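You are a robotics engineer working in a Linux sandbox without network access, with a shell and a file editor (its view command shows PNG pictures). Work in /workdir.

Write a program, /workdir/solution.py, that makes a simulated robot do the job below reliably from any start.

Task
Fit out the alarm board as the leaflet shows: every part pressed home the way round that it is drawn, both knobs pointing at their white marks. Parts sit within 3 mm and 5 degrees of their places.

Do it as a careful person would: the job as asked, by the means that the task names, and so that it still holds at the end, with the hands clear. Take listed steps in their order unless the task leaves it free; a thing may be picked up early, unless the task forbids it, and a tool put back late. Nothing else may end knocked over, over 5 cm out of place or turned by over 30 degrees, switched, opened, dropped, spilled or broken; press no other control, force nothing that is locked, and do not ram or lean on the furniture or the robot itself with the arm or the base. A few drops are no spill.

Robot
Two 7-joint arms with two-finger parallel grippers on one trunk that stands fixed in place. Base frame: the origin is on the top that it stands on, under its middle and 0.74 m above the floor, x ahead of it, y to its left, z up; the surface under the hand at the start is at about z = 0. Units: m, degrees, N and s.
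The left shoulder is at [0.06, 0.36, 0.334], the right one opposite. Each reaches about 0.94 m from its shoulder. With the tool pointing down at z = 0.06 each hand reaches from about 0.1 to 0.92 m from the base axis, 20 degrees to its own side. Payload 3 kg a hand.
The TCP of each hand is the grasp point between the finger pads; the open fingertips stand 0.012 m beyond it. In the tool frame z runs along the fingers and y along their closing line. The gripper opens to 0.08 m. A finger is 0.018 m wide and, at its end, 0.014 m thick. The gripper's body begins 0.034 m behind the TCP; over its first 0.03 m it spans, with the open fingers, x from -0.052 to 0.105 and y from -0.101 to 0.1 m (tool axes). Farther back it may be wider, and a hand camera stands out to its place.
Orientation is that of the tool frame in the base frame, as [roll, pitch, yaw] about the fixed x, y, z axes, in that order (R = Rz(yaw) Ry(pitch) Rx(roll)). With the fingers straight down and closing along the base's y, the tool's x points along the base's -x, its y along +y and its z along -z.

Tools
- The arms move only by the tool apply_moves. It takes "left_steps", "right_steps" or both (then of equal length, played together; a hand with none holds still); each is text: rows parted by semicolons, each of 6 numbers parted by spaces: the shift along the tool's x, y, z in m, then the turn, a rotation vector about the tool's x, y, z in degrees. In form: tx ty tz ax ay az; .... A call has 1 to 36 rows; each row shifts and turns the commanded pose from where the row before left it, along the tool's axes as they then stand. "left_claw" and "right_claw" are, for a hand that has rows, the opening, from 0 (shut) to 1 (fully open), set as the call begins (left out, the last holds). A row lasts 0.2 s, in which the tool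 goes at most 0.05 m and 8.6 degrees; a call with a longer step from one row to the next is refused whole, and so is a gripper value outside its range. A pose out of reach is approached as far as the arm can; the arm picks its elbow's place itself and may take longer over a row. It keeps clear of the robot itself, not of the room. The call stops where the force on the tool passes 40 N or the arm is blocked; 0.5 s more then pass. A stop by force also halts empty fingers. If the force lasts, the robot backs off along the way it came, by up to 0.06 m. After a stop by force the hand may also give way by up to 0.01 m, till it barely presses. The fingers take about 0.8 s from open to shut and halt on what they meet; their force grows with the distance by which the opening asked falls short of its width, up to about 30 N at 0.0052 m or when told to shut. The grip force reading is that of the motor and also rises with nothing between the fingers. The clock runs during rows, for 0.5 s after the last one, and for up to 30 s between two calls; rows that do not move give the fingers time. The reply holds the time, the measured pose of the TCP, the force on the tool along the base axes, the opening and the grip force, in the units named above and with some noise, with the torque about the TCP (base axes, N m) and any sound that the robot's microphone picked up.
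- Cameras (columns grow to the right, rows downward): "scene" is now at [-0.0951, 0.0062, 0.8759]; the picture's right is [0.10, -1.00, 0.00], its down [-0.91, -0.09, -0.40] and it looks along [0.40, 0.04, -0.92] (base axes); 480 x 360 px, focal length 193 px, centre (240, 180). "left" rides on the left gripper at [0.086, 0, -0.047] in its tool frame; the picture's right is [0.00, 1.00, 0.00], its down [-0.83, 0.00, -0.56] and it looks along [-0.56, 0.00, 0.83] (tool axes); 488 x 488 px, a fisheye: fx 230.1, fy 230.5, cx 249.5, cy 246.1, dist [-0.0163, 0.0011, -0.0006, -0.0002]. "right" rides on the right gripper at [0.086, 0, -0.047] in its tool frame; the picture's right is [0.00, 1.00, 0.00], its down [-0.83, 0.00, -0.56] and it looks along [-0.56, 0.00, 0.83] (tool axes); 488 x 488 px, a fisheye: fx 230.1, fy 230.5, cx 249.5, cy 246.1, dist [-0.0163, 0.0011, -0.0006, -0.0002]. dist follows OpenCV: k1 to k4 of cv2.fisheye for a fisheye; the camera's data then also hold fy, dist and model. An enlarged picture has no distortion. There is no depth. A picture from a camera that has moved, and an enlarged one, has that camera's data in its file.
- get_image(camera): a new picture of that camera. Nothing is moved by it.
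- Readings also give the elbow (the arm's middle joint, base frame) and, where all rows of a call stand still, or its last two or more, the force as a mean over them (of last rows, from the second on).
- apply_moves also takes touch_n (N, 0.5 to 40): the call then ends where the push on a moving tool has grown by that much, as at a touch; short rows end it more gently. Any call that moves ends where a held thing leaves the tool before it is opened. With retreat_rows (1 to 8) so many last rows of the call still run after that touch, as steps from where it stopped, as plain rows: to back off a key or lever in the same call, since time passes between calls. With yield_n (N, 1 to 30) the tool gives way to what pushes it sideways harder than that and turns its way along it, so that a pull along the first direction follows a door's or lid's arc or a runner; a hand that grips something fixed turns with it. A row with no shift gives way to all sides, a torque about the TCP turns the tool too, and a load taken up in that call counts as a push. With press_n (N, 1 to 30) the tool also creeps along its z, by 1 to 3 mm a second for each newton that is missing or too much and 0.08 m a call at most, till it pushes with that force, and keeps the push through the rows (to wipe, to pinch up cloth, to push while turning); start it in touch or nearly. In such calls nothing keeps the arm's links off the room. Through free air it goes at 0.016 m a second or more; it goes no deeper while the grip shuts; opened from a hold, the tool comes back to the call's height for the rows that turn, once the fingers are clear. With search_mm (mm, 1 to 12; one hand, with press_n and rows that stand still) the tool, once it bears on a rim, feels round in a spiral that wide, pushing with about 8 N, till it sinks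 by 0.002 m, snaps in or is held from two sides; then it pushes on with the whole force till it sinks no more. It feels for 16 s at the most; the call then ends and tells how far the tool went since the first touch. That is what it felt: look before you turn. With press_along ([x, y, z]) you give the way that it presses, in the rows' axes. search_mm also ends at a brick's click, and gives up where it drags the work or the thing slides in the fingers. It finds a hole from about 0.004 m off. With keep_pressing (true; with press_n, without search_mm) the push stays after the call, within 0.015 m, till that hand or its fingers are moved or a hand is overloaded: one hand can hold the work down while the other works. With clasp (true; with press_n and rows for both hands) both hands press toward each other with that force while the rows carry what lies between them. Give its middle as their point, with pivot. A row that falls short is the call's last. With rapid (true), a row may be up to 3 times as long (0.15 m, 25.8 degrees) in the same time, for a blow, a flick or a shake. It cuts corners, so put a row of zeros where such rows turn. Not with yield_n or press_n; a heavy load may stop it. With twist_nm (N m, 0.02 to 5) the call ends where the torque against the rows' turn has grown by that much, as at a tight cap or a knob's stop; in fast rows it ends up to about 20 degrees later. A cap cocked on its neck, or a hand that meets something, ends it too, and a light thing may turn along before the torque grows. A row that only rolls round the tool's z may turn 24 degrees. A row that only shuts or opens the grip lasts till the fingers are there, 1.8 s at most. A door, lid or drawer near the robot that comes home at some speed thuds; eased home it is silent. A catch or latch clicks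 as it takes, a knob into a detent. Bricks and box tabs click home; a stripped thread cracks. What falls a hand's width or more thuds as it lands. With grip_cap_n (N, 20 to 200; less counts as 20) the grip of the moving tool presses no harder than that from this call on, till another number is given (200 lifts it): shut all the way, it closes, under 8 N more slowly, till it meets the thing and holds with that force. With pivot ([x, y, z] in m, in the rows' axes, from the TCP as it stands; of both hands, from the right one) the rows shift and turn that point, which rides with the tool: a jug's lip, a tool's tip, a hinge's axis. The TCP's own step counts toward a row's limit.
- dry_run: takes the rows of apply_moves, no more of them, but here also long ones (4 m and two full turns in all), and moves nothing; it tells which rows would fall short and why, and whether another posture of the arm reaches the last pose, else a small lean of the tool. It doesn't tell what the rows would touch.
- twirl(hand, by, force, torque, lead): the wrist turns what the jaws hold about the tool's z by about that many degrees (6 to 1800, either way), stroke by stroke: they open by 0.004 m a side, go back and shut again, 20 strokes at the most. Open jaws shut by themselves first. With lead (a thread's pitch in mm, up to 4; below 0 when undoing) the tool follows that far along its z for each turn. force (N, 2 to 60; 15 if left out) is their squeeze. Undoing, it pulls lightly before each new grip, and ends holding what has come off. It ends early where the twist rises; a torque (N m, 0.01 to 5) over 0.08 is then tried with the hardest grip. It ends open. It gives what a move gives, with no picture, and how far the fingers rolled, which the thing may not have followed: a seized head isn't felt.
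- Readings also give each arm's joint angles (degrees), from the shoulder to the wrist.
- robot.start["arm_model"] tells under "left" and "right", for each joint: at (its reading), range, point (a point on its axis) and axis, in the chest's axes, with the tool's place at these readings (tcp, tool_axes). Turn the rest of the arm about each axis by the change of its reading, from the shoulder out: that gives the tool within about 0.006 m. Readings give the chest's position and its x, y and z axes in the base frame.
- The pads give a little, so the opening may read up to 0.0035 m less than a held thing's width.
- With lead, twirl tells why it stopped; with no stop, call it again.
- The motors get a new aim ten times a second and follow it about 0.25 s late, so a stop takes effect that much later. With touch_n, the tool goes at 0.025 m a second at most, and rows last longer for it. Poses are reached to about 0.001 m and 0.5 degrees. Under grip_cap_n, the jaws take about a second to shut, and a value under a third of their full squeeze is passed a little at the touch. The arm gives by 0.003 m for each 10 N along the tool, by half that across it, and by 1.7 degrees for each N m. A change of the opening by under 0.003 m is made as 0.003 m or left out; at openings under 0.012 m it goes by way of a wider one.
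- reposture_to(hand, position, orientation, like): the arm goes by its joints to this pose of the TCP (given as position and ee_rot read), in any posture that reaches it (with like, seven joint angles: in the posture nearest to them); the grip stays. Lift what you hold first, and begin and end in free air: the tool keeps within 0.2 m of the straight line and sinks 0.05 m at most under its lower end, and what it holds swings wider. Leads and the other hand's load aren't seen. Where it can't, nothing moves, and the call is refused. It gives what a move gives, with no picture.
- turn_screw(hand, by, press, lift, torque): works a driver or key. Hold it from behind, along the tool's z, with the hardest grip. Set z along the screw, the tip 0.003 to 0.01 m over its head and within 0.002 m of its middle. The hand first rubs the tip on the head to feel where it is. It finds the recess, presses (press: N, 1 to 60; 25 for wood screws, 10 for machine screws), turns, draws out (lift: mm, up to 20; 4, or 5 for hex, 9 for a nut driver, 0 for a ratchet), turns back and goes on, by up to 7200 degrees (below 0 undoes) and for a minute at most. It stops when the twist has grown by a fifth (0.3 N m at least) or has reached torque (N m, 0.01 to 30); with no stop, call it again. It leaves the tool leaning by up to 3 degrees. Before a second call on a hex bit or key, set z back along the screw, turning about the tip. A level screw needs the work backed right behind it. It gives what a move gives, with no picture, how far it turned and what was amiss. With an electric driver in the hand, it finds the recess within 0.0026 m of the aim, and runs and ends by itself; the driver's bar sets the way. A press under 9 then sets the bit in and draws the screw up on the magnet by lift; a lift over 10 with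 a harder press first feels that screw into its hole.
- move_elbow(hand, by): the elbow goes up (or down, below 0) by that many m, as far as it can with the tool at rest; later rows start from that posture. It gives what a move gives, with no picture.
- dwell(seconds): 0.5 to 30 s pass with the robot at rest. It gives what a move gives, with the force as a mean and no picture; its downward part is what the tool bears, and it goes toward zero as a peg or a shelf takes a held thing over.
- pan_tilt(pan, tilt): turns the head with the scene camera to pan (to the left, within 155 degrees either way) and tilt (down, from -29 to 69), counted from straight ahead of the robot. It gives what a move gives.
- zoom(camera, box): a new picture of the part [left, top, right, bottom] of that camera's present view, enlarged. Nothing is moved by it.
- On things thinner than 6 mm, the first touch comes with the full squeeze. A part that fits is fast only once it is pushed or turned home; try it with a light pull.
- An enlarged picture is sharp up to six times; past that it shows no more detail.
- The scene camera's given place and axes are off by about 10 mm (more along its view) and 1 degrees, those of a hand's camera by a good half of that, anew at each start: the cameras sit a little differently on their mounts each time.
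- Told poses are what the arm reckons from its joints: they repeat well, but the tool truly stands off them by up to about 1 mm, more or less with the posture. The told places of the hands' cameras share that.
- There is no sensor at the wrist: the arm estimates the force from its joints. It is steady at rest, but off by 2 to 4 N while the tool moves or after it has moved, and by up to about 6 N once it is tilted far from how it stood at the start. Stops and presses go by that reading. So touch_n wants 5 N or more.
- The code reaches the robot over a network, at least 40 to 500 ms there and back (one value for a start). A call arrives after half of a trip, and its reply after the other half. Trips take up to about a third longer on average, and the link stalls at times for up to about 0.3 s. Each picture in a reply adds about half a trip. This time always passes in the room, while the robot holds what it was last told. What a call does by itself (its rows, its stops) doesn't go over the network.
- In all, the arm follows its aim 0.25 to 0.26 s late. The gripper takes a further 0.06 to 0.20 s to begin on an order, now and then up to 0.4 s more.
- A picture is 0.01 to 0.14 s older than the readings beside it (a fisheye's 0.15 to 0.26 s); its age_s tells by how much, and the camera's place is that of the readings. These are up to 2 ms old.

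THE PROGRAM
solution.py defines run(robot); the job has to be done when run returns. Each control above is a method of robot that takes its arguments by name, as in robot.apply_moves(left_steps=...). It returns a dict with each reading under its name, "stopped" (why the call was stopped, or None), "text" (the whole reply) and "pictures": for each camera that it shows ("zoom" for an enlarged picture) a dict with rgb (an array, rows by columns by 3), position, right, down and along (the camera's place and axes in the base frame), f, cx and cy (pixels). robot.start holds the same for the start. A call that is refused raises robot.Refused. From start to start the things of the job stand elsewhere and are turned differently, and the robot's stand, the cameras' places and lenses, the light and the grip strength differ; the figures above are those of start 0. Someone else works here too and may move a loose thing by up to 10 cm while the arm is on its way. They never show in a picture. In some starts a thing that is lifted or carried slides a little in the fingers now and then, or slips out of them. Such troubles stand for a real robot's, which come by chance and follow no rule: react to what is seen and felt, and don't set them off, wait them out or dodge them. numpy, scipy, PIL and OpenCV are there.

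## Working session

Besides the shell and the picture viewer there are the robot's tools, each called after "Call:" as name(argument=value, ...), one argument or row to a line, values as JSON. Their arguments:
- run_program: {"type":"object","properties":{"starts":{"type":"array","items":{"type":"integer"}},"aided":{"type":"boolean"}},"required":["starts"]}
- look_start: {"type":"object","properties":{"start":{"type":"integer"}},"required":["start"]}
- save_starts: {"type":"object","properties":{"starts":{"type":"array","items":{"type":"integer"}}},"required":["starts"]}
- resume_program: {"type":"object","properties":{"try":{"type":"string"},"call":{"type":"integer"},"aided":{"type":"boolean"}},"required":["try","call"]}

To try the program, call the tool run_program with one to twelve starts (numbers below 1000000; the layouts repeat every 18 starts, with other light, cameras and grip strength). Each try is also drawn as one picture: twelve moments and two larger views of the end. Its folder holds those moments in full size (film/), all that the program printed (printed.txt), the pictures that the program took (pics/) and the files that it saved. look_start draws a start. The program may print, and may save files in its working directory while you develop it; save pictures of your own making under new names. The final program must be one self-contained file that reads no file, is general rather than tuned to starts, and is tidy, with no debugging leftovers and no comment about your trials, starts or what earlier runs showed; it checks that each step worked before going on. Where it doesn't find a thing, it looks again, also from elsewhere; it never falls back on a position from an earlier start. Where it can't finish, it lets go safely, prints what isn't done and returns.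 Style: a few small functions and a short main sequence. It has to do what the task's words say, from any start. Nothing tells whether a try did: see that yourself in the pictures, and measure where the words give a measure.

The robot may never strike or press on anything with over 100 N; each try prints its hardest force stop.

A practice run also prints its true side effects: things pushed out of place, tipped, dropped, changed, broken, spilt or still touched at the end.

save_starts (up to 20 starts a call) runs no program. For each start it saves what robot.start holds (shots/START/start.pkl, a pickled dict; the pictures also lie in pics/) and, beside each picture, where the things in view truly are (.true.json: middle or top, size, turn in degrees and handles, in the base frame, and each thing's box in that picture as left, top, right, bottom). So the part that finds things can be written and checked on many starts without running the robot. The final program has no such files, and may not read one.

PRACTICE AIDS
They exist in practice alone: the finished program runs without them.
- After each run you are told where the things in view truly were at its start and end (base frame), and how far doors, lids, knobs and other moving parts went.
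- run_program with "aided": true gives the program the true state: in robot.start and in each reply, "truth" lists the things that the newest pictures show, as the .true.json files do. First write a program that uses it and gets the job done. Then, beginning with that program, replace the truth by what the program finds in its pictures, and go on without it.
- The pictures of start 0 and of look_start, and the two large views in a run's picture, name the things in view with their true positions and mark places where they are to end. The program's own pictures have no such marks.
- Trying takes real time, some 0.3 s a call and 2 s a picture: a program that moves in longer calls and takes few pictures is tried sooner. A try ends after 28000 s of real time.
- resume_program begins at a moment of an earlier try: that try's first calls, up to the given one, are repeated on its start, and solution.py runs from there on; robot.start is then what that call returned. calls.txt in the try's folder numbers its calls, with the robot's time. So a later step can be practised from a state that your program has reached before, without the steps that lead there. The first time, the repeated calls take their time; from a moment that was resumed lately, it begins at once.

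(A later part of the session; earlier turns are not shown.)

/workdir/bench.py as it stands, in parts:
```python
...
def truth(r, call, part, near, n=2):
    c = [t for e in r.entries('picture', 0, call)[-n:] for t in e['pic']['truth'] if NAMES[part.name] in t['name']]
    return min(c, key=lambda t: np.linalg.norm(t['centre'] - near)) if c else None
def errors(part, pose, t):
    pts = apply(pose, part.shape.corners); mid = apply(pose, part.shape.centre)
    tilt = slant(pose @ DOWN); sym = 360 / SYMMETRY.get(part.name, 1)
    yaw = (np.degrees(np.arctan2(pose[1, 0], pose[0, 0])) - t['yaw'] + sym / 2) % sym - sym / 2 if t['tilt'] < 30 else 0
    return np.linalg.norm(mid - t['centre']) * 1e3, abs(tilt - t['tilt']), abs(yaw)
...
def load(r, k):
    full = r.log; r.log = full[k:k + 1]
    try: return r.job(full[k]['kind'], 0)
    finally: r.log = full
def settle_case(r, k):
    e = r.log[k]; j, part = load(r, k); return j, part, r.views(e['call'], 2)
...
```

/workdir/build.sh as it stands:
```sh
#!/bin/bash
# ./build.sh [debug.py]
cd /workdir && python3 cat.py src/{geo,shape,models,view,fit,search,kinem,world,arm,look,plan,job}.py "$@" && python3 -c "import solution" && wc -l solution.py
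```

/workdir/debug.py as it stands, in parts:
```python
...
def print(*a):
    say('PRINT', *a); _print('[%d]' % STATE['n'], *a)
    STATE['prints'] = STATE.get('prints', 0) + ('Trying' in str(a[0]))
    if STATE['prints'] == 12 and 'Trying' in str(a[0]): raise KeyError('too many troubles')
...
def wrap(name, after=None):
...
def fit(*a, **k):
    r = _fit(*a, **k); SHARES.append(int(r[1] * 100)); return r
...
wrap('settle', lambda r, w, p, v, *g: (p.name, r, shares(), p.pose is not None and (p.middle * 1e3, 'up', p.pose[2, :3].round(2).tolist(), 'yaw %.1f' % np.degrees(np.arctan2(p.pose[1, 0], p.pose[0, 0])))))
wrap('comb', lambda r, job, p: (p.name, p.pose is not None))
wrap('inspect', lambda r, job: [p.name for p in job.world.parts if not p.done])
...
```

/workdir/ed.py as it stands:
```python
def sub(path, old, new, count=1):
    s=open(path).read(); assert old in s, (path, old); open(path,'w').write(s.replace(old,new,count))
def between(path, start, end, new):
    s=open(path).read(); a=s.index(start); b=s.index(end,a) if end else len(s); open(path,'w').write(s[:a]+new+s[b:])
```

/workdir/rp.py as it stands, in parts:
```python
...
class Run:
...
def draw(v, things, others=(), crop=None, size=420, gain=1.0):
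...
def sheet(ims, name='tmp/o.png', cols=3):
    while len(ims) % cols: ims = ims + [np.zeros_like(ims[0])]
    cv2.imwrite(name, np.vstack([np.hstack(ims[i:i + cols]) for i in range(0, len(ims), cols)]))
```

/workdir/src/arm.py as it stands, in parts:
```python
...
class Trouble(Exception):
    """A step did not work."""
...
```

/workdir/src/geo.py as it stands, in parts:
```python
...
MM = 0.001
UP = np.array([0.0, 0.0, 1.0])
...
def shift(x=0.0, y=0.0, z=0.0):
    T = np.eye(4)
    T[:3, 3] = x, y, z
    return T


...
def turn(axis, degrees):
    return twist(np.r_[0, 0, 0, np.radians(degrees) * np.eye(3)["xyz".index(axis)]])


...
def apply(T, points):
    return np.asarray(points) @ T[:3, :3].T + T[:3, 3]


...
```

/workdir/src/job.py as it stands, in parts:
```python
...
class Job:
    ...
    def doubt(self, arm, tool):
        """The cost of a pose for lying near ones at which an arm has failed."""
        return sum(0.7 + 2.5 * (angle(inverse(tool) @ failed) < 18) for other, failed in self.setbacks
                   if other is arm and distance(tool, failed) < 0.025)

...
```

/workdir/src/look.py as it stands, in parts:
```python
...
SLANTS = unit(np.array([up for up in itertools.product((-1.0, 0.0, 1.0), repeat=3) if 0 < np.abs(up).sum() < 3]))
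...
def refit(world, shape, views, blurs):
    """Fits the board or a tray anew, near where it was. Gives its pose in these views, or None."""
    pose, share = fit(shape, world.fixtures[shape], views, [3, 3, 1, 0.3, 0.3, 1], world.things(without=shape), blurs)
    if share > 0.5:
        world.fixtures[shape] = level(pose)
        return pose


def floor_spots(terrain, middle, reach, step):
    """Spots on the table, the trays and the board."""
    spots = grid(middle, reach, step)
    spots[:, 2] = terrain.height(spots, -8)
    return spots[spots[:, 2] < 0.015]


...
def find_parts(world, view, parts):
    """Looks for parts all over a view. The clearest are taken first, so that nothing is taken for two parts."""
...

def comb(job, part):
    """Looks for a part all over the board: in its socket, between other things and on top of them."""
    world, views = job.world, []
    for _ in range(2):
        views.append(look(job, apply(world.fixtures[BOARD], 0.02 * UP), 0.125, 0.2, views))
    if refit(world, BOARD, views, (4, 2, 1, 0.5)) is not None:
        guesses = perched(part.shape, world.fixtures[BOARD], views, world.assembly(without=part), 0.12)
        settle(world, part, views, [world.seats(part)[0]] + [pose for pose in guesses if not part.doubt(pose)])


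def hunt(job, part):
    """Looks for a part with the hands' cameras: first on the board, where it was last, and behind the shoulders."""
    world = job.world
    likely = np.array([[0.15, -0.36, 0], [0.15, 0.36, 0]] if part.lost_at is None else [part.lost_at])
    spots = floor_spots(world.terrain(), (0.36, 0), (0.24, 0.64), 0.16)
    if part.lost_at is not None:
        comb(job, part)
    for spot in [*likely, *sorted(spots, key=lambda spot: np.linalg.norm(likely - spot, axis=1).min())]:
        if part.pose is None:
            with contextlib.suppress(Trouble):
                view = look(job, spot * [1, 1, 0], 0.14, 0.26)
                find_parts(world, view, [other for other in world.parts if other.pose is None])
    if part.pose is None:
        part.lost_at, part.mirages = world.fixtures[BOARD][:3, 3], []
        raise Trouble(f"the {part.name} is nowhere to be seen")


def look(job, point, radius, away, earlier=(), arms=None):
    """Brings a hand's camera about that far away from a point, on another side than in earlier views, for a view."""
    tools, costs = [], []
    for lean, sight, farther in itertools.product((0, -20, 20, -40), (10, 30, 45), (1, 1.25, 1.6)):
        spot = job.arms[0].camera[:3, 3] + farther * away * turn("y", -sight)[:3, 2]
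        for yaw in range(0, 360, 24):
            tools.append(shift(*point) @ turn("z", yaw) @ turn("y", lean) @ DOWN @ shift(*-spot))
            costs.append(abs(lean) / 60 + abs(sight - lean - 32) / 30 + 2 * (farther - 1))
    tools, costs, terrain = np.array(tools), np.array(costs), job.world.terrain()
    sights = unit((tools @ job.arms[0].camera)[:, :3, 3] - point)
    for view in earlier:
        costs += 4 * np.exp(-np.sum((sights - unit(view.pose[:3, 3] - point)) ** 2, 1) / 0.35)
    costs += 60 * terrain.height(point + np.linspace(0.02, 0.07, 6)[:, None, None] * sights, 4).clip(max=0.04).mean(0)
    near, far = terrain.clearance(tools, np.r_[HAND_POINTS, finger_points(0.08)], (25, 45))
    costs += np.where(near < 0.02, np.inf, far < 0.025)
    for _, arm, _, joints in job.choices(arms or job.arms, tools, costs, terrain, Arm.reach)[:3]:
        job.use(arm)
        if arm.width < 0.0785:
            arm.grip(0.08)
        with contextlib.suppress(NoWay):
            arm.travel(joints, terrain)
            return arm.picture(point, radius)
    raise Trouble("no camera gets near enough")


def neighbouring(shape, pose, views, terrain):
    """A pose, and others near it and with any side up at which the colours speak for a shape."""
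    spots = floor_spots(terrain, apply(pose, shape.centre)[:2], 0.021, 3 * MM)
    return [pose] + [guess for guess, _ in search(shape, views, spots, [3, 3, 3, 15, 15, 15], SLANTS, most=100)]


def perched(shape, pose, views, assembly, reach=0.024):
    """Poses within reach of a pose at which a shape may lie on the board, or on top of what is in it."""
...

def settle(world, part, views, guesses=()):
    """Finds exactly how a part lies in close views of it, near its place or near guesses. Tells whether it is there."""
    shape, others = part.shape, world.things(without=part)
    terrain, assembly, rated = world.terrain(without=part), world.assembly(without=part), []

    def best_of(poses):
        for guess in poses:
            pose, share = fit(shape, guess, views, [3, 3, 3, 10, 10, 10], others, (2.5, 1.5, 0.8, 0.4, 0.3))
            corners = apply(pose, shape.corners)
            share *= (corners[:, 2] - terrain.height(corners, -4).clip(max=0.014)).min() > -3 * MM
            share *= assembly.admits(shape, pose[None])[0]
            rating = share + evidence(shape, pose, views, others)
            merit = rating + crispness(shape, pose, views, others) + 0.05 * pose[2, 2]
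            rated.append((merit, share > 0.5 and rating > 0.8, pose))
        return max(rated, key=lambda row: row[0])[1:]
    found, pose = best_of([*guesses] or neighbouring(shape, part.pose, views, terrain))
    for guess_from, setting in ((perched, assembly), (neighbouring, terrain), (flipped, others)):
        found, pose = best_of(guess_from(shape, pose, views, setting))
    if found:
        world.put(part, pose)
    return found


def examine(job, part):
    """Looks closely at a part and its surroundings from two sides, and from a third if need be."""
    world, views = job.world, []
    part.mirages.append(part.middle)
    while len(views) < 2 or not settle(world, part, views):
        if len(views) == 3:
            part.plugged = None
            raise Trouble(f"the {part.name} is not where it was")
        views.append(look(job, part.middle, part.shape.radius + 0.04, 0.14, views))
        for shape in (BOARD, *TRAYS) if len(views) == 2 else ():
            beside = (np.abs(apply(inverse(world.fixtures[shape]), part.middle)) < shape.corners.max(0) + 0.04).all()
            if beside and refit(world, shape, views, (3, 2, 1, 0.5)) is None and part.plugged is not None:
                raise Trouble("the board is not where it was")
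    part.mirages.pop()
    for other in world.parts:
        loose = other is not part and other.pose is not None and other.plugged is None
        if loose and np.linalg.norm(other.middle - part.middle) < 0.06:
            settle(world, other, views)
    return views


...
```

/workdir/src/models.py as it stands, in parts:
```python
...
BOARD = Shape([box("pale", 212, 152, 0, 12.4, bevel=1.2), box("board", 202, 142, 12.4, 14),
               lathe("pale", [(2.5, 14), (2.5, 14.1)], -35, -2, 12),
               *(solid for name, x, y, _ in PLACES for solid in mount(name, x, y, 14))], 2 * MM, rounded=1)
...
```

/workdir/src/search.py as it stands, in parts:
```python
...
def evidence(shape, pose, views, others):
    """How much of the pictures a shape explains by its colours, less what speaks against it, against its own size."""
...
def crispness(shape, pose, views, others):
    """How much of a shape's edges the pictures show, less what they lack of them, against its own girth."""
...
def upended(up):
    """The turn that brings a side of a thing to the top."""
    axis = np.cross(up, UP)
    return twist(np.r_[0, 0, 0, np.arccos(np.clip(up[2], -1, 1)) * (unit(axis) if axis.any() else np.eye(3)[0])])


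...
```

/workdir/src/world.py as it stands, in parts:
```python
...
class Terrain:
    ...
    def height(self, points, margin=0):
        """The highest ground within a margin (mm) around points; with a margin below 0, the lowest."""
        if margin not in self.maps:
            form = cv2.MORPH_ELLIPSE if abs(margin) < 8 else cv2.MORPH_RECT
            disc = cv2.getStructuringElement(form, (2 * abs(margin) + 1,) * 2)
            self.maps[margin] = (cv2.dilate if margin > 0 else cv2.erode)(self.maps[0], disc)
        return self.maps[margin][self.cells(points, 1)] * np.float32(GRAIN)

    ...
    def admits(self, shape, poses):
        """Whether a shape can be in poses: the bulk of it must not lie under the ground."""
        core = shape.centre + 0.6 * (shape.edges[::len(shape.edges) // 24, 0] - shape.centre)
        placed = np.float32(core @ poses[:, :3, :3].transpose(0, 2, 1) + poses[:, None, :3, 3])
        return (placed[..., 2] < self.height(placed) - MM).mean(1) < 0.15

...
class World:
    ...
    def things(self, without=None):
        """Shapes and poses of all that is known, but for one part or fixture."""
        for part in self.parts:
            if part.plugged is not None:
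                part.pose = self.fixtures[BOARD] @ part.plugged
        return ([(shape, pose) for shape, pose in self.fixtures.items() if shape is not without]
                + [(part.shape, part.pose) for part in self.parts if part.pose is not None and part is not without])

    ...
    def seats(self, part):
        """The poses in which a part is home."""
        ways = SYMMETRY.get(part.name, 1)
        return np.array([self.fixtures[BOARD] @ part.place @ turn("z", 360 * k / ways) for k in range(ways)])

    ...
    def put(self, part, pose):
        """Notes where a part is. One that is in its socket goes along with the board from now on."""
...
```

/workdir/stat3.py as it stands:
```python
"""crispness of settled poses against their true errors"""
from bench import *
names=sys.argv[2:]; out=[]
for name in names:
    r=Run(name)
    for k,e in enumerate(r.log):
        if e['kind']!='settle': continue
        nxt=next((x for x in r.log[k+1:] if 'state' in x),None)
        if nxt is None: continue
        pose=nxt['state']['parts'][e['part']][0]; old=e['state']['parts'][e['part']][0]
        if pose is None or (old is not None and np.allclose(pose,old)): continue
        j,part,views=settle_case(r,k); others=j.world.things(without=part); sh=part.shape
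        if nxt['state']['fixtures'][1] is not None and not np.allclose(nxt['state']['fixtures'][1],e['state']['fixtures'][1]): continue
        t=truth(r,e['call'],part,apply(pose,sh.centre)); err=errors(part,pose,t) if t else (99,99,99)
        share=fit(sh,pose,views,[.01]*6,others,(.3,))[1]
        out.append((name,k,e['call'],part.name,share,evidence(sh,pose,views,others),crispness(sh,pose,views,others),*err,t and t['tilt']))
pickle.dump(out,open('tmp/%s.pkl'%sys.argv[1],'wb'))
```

```bash
cd /workdir && python3 - <<'E'
from ed import *
between('src/look.py', 'def settle(world', 'def examine(job', '''def tumbled(shape, pose, views, others):
    """The likeliest, by their edges, of the poses in which a shape stays where it is but has any attitude."""
    turns = (turn("z", yaw) @ upended(up) @ shift(*-shape.centre) for up in SLANTS for yaw in range(0, 360, 30))
    guesses = [shift(*apply(pose, shape.centre)) @ attitude for attitude in turns]
    fits = [fit(shape, guess, views, [3, 3, 3, 15, 15, 15], others, (2.5, 1.5, 0.8)) for guess in guesses]
    return [guess for guess, _ in sorted(fits, key=lambda pair: -pair[1])[:8]]


def settle(world, part, views, guesses=()):
    """Finds exactly how a part lies in close views of it, near its place or near guesses. Tells whether it is there."""
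    shape, others = part.shape, world.things(without=part)
    terrain, assembly, rated = world.terrain(without=part), world.assembly(without=part), []

    def best_of(poses):
        for guess in poses:
            pose, share = fit(shape, guess, views, [3, 3, 3, 10, 10, 10], others, (2.5, 1.5, 0.8, 0.4, 0.3))
            corners = apply(pose, shape.corners)
            share *= (corners[:, 2] - terrain.height(corners, -4).clip(max=0.014)).min() > -3 * MM
            share *= assembly.admits(shape, pose[None])[0]
            rating, crisp = share + evidence(shape, pose, views, others), crispness(shape, pose, views, others)
            rated.append((rating + crisp + 0.05 * pose[2, 2], crisp if share > 0.5 and rating > 0.8 else -1, pose))
        return max(rated, key=lambda row: row[0])[1:]
    crisp, pose = best_of([*guesses] or neighbouring(shape, part.pose, views, terrain))
    for guess_from, setting in ((perched, assembly), (neighbouring, terrain), (flipped, others)):
        crisp, pose = best_of(guess_from(shape, pose, views, setting))
    for guess_from in (tumbled, flipped) if crisp < 0.3 else ():
        crisp, pose = best_of(guess_from(shape, pose, views, others))
    found = crisp > (0.17 if len(views) < 3 else 0)
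    if found:
        world.put(part, pose)
    return found


''')
sub('src/look.py', "    part.mirages.pop()\n", "    if len(views) == 2:\n        part.mirages.pop()\n")
E
cat > t39.py <<'E'
from bench import *
import pickle
D=pickle.load(open('tmp/s3a.pkl','rb'))+pickle.load(open('tmp/s3b.pkl','rb'))
good=lambda d: d[7]<3.2 and d[8]<8 and (d[9]<8 or d[3] in('siren',))
C=[d for d in D if (not good(d) and d[7]!=99) or d[6]<.3]
C=C[int(sys.argv[1])::2]
r=None
for d in C:
    if r is None or d[0] not in r.dir: r=Run(d[0])
    j,part,views=settle_case(r,d[1]); t0=time.time()
    if part.pose is None: continue
    ok=settle(j.world,part,views); t=truth(r,d[2],part,part.middle); others=j.world.things(without=part)
    print(d[0][4:],d[2],d[3],'was',np.array(d[7:10]),'now',ok,np.array(errors(part,part.pose,t)) if ok else '', 'crisp %.2f'%crispness(part.shape,part.pose,views,others),'%.0fs'%(time.time()-t0),flush=True)
E
(timeout 570 python3 - 0 < t39.py > tmp/b1.txt 2>&1) & (timeout 570 python3 - 1 < t39.py > tmp/b2.txt 2>&1); wait; sort tmp/b1.txt tmp/b2.txt
```

```text
start200 1897 memory chip was [ 0.9 47.3  0. ] now True [0.6 0.4 0. ] crisp 0.80 15s
start201 1261 knob was [27.5  5.4  0. ] now True [1.3 0.7 0. ] crisp 0.51 13s
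start201 1320 knob was [2.2 8.6 0. ] now True [1.2 0.8 0. ] crisp 0.58 12s
start204 1938 yellow key was [ 37.9 178.6  39. ] now True [1.4 1.2 0.2] crisp 0.69 3s
start204 1975 yellow key was [  1.7 179.8   0.3] now True [1.5 0.3 0.3] crisp 0.77 3s
start204 486 knob was [1.3 1.9 1.9] now True [1.3 1.4 1.9] crisp 0.28 6s
start206 924 terminal block was [ 28.5  89.2 179.8] now True [0.7 0.4 0.2] crisp 1.02 5s
start206 969 terminal block was [ 31.2  91.2 176.3] now True [1.3 0.8 0.7] crisp 1.00 5s
start207 443 memory chip was [112.1  71.7 159.1] now False  crisp -0.48 14s
start208 148 memory chip was [1.5 5.8 0. ] now True [1.1 0.8 0. ] crisp 0.63 16s
start208 1626 green key was [0.1 0.8 0.5] now True [0.1 0.8 0.5] crisp 0.20 8s
start208 1831 yellow key was [  1.1 179.6   0.6] now True [  1.1 179.6   0.6] crisp 0.28 10s
start208 833 siren was [  2.7 107.    0. ] now True [1.5 0.1 0. ] crisp 0.87 12s
start208 882 siren was [  2.4 105.2   0. ] now True [1.5 0.1 0. ] crisp 0.88 12s
start212 710 siren was [3.4 6.9 0. ] now True [1.1 0.3 0. ] crisp 0.55 12s
start212 748 siren was [ 2.3 38.7  0. ] now True [1.5 0.6 0. ] crisp 0.51 12s
start212 818 siren was [ 6. 79.  0.] now True [1.2 0.  0. ] crisp 0.38 13s
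start212 824 siren was [ 6.4 66.7  0. ] now True [1.2 0.2 0. ] crisp 0.38 3s
start215 1029 terminal block was [43.8 84.4 32.6] now False  crisp -0.55 17s
start215 1075 terminal block was [ 29.6  92.3 138.6] now False  crisp -0.70 17s
start215 1702 green key was [388.7  26.3  28.4] now False  crisp -0.49 11s
start215 1745 green key was [265.1   8.8  35.6] now True [265.5  66.4  40.8] crisp 0.21 10s
start215 1824 green key was [301.8  13.   35.8] now False  crisp -0.71 11s
start215 1865 green key was [264.9   4.6  37.2] now True [265.7  65.4  29.6] crisp 0.21 10s
start215 1905 green key was [371.   10.2  37.5] now False  crisp -0.27 11s
start215 1927 green key was [358.8  86.1   8.9] now False  crisp -0.49 11s
start215 1973 green key was [268.3   7.7  36.4] now False  crisp -0.49 10s
start215 2020 green key was [268.3  16.5  38.2] now False  crisp -0.40 9s
start215 2066 green key was [346.6   3.5  37.2] now False  crisp -0.59 10s
start215 2106 green key was [265.2   7.8  36.8] now True [265.5  66.7  27.9] crisp 0.21 9s
start215 2146 green key was [392.1  24.8  40.6] now False  crisp -0.24 11s
start215 796 terminal block was [28.6 98.3 93.6] now False  crisp -0.82 17s
start215 881 terminal block was [ 31.   92.4 138.6] now False  crisp -0.58 17s
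start37 335 red key was [0.5 3.2 0. ] now True [0.5 3.2 0. ] crisp 0.24 8s
```

```bash
cd /workdir && python3 - <<'E'
from bench import *
ims=[]
for name,call,key in (('029_start208',1831,'yellow'),('029_start215',1745,'green key'),('029_start215',796,'terminal'),('029_start215',1075,'terminal')):
    r=Run(name); k=[i for i,e in enumerate(r.log) if e['kind']=='settle' and e['call']==call][0]
    j,part,views=settle_case(r,k); t=truth(r,call,part,part.middle); print(t, part.middle)
    settle(j.world,part,views)
    for v in views: ims.append(draw(v,[(part.shape,part.pose)],j.world.things(without=part),crop=(part.middle,0.045),size=330,gain=1.2))
sheet(ims,cols=4)
E
```

```text
{'name': 'yellow key top', 'centre': [0.22, -0.012, 0.026], 'size': [0.016, 0.016, 0.012], 'yaw': 154.0, 'tilt': 0, 'foot_top_z': [0.02, 0.032]} [ 0.2 -0.   0. ]
{'name': 'green key top', 'centre': [0.154, -0.452, 0.006], 'size': [0.016, 0.016, 0.012], 'yaw': -136.0, 'tilt': 0, 'foot_top_z': [0.0, 0.012]} [ 0.2 -0.2  0. ]
{'name': 'green terminal block', 'centre': [0.261, -0.091, 0.037], 'size': [0.016, 0.022, 0.024], 'yaw': -42.0, 'tilt': 0, 'foot_top_z': [0.024, 0.049]} [ 0.3 -0.1  0. ]
{'name': 'green terminal block', 'centre': [0.261, -0.091, 0.036], 'size': [0.016, 0.022, 0.024], 'yaw': -42.0, 'tilt': 0, 'foot_top_z': [0.024, 0.049]} [ 0.3 -0.1  0. ]
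```

View /workdir/tmp/o.png

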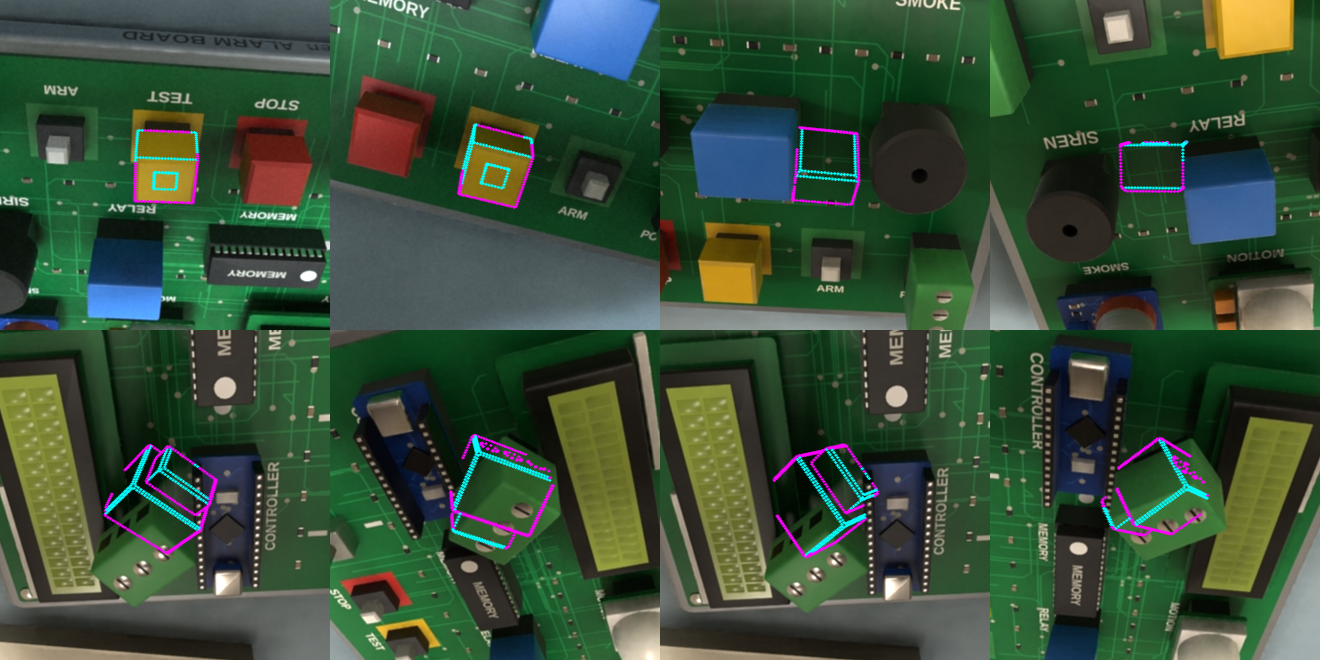

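```bash
cd /workdir && python3 - <<'E'
from ed import *
between('src/look.py', 'def comb(job, part):', 'def look(job', '''def comb(job, part):
    """Looks for a part all over the board: in its socket, between other things and on top of them."""
    world, views = job.world, []
    for _ in range(2):
        views.append(look(job, apply(world.fixtures[BOARD], 0.02 * UP), 0.125, 0.2, views))
    if refit(world, BOARD, views, (4, 2, 1, 0.5)) is not None:
        guesses = perched(part.shape, world.fixtures[BOARD], views, world.assembly(without=part), 0.12)
        crisp, pose = locate(world, part, views, [world.seats(part)[0], *guesses])
        if crisp > 0.3 and part.doubt(pose) < 2:
            world.put(part, pose)


def hunt(job, part):
    """Looks for a part with the hands' cameras: first where it was last or behind the shoulders, then everywhere."""
    world = job.world
    likely = np.array([[0.15, -0.36, 0], [0.15, 0.36, 0]] if part.lost_at is None else [part.lost_at])
    spots = floor_spots(world.terrain(), (0.36, 0), (0.24, 0.64), 0.16)
    for spot in [*likely, BOARD, *sorted(spots, key=lambda spot: np.linalg.norm(likely - spot, axis=1).min())]:
        with contextlib.suppress(Trouble):
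            if spot is BOARD:
                comb(job, part)
            else:
                view = look(job, spot * [1, 1, 0], 0.14, 0.26)
                find_parts(world, view, [other for other in world.parts if other.pose is None])
        if part.pose is not None:
            return
    part.mirages = []
    raise Trouble(f"the {part.name} is nowhere to be seen")


''')
between('src/look.py', 'def settle(world', 'def examine(job', '''def locate(world, part, views, guesses=()):
    """The pose, near a part's place or near guesses, that close views show best, and before it how crisply they do."""
    shape, others = part.shape, world.things(without=part)
    terrain, assembly, rated = world.terrain(without=part), world.assembly(without=part), []

    def best_of(poses):
        for guess in poses:
            pose, share = fit(shape, guess, views, [3, 3, 3, 10, 10, 10], others, (2.5, 1.5, 0.8, 0.4, 0.3))
            corners = apply(pose, shape.corners)
            share *= (corners[:, 2] - terrain.height(corners, -4).clip(max=0.014)).min() > -3 * MM
            share *= assembly.admits(shape, pose[None])[0]
            rating, crisp = share + evidence(shape, pose, views, others), crispness(shape, pose, views, others)
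            rated.append((rating + crisp + 0.05 * pose[2, 2], crisp if share > 0.5 and rating > 0.8 else -1, pose))
        return max(rated, key=lambda row: row[0])[1:]
    crisp, pose = best_of(guesses or neighbouring(shape, part.pose, views, terrain))
    for guess_from, setting in ((perched, assembly), (neighbouring, terrain), (flipped, others)):
        crisp, pose = best_of(guess_from(shape, pose, views, setting))
    for guess_from in (tumbled, flipped) if crisp < 0.3 else ():
        crisp, pose = best_of(guess_from(shape, pose, views, others))
    return crisp, pose


def settle(world, part, views):
    """Notes exactly how a part lies, by close views of it. Tells whether it is there; three views need show less."""
    crisp, pose = locate(world, part, views)
    found = crisp > (0.17 if len(views) < 3 else 0)
    if found:
        world.put(part, pose)
    return found


''')
E
grep -n "inspect" runs/029_start2*/trace.txt | cut -c1-200; for s in 208 209; do n=$(grep -n "\] inspect" runs/029_start$s/trace.txt | cut -d: -f1); head -$n runs/029_start$s/trace.txt | tail -32 | grep is_home | cut -c1-150; done
```

```text
runs/029_start208/trace.txt:666:[1992] inspect [knob, knob] 3s
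runs/029_start209/trace.txt:504:[1332] inspect [knob, knob] 2s
runs/029_start210/trace.txt:474:[1348] inspect [knob, knob] 3s
runs/029_start211/trace.txt:513:[1367] inspect [knob, knob] 3s
runs/029_start213/trace.txt:479:[1276] inspect [knob, knob] 3s
runs/029_start214/trace.txt:591:[1589] inspect [knob, knob] 3s
[1977] is_home (green key, np.True_, [96], [ 0.1, -0.1, 0.6, -0.1])) 0s
[1982] is_home (memory chip, np.True_, [92], [0.1, 1.2, 2.3, 0.6])) 0s
[1982] is_home (controller, np.True_, [73], [ 0.3, -0.4, 1.3, -0. ])) 0s
[1982] is_home (display, np.True_, [95], [ 0.6, 0.6, 2.4, -0.3])) 0s
[1986] is_home (relay, np.False_, [94], [ 0.1, 1.3, 0.9, -0.3])) 0s
[1986] is_home (siren, True, [91], [0. , 0.2, 0.1, 0. ])) 0s
[1986] is_home (smoke sensor, np.True_, [84], [0.1, 0.3, 0.4, 1. ])) 0s
[1986] is_home (motion sensor, np.True_, [92], [ 0.3, 0.2, 1.5, -1.3])) 0s
[1989] is_home (relay, np.True_, [94], [ 0. , 0.9, 0.3, -0.1])) 0s
[1989] is_home (terminal block, np.True_, [89], [ 0.2, 0. , 0.6, -0.4])) 0s
[1989] is_home (yellow key, np.True_, [88], [ 0.1, -0.1, 0.2, 0.3])) 0s
[1989] is_home (green key, np.True_, [87], [ 0.1, -0.2, 0.5, 0.2])) 0s
[1992] is_home (red key, np.True_, [77], [0.1, 0. , 0.5, 0. ])) 0s
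[1319] is_home (green key, np.True_, [96], [ 0.1, -0.1, 0.6, 0.2])) 0s
[1323] is_home (memory chip, np.True_, [95], [ 0.2, -0.4, 1.1, 0.3])) 0s
[1323] is_home (controller, np.True_, [62], [0.3, 0.4, 2.2, 0.1])) 0s
[1323] is_home (display, np.True_, [91], [0.3, 0. , 0.8, 0.3])) 0s
[1326] is_home (relay, np.True_, [84], [ 0.3, 0.4, 1.3, -1. ])) 0s
[1326] is_home (siren, True, [91], [0. , 0.1, 0.2, 0. ])) 0s
[1326] is_home (smoke sensor, np.True_, [80], [0. , 0.2, 0.3, 0.3])) 0s
[1326] is_home (motion sensor, np.True_, [87], [ 0.2, 0.3, 1.4, -0. ])) 0s
[1329] is_home (terminal block, np.True_, [81], [ 0.2, 0.2, 0.6, -0.2])) 0s
[1329] is_home (yellow key, np.True_, [81], [ 0. , -0.2, 0.2, -0.8])) 0s
[1329] is_home (green key, np.True_, [88], [ 0.1, -0.1, 0.6, -0.5])) 0s
[1332] is_home (red key, np.True_, [90], [ 0.1, 0. , 0.4, -0.1])) 0s
```

```bash
cd /workdir && python3 - <<'E'
from ed import *
between('src/look.py', 'def hunt(job, part):', 'def look(job', '''def scan(job, spot):
    """Looks for all parts that are missing around a spot, with a hand's camera."""
    view = look(job, spot * [1, 1, 0], 0.14, 0.26)
    find_parts(job.world, view, [part for part in job.world.parts if part.pose is None])


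def hunt(job, part):
    """Looks for a part where it was last or behind the shoulders, then on the board, then all over the table."""
    likely = np.array([[0.15, -0.36, 0], [0.15, 0.36, 0]] if part.lost_at is None else [part.lost_at])
    spots = sorted(floor_spots(job.world.terrain(), (0.36, 0), (0.24, 0.64), 0.16),
                   key=lambda spot: np.linalg.norm(likely - spot, axis=1).min())
    for step, subject in [*((scan, spot) for spot in likely), (comb, part), *((scan, spot) for spot in spots)]:
        with contextlib.suppress(Trouble):
            step(job, subject)
        if part.pose is not None:
            return
    part.mirages = []
    raise Trouble(f"the {part.name} is nowhere to be seen")


''')
sub('debug.py', "wrap('comb',", "wrap('locate', lambda r, w, p, *a: ('%.2f' % r[0], apply(r[1], p.shape.centre) * 1e3))\nwrap('comb',")
E
./build.sh debug.py exp8.py; awk 'length>120' src/*.py | head; python3 -m pyflakes solution.py 2>/dev/null | head; python3 - 0 < t39.py 2>&1 | head -4
```

```text
2019 solution.py
start208 148 memory chip was [1.5 5.8 0. ] now True [1.1 0.8 0. ] crisp 0.63 17s
start208 882 siren was [  2.4 105.2   0. ] now True [1.5 0.1 0. ] crisp 0.88 13s
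start208 1831 yellow key was [  1.1 179.6   0.6] now True [  1.1 179.6   0.6] crisp 0.28 10s
start212 748 siren was [ 2.3 38.7  0. ] now True [1.5 0.6 0. ] crisp 0.51 12s
```

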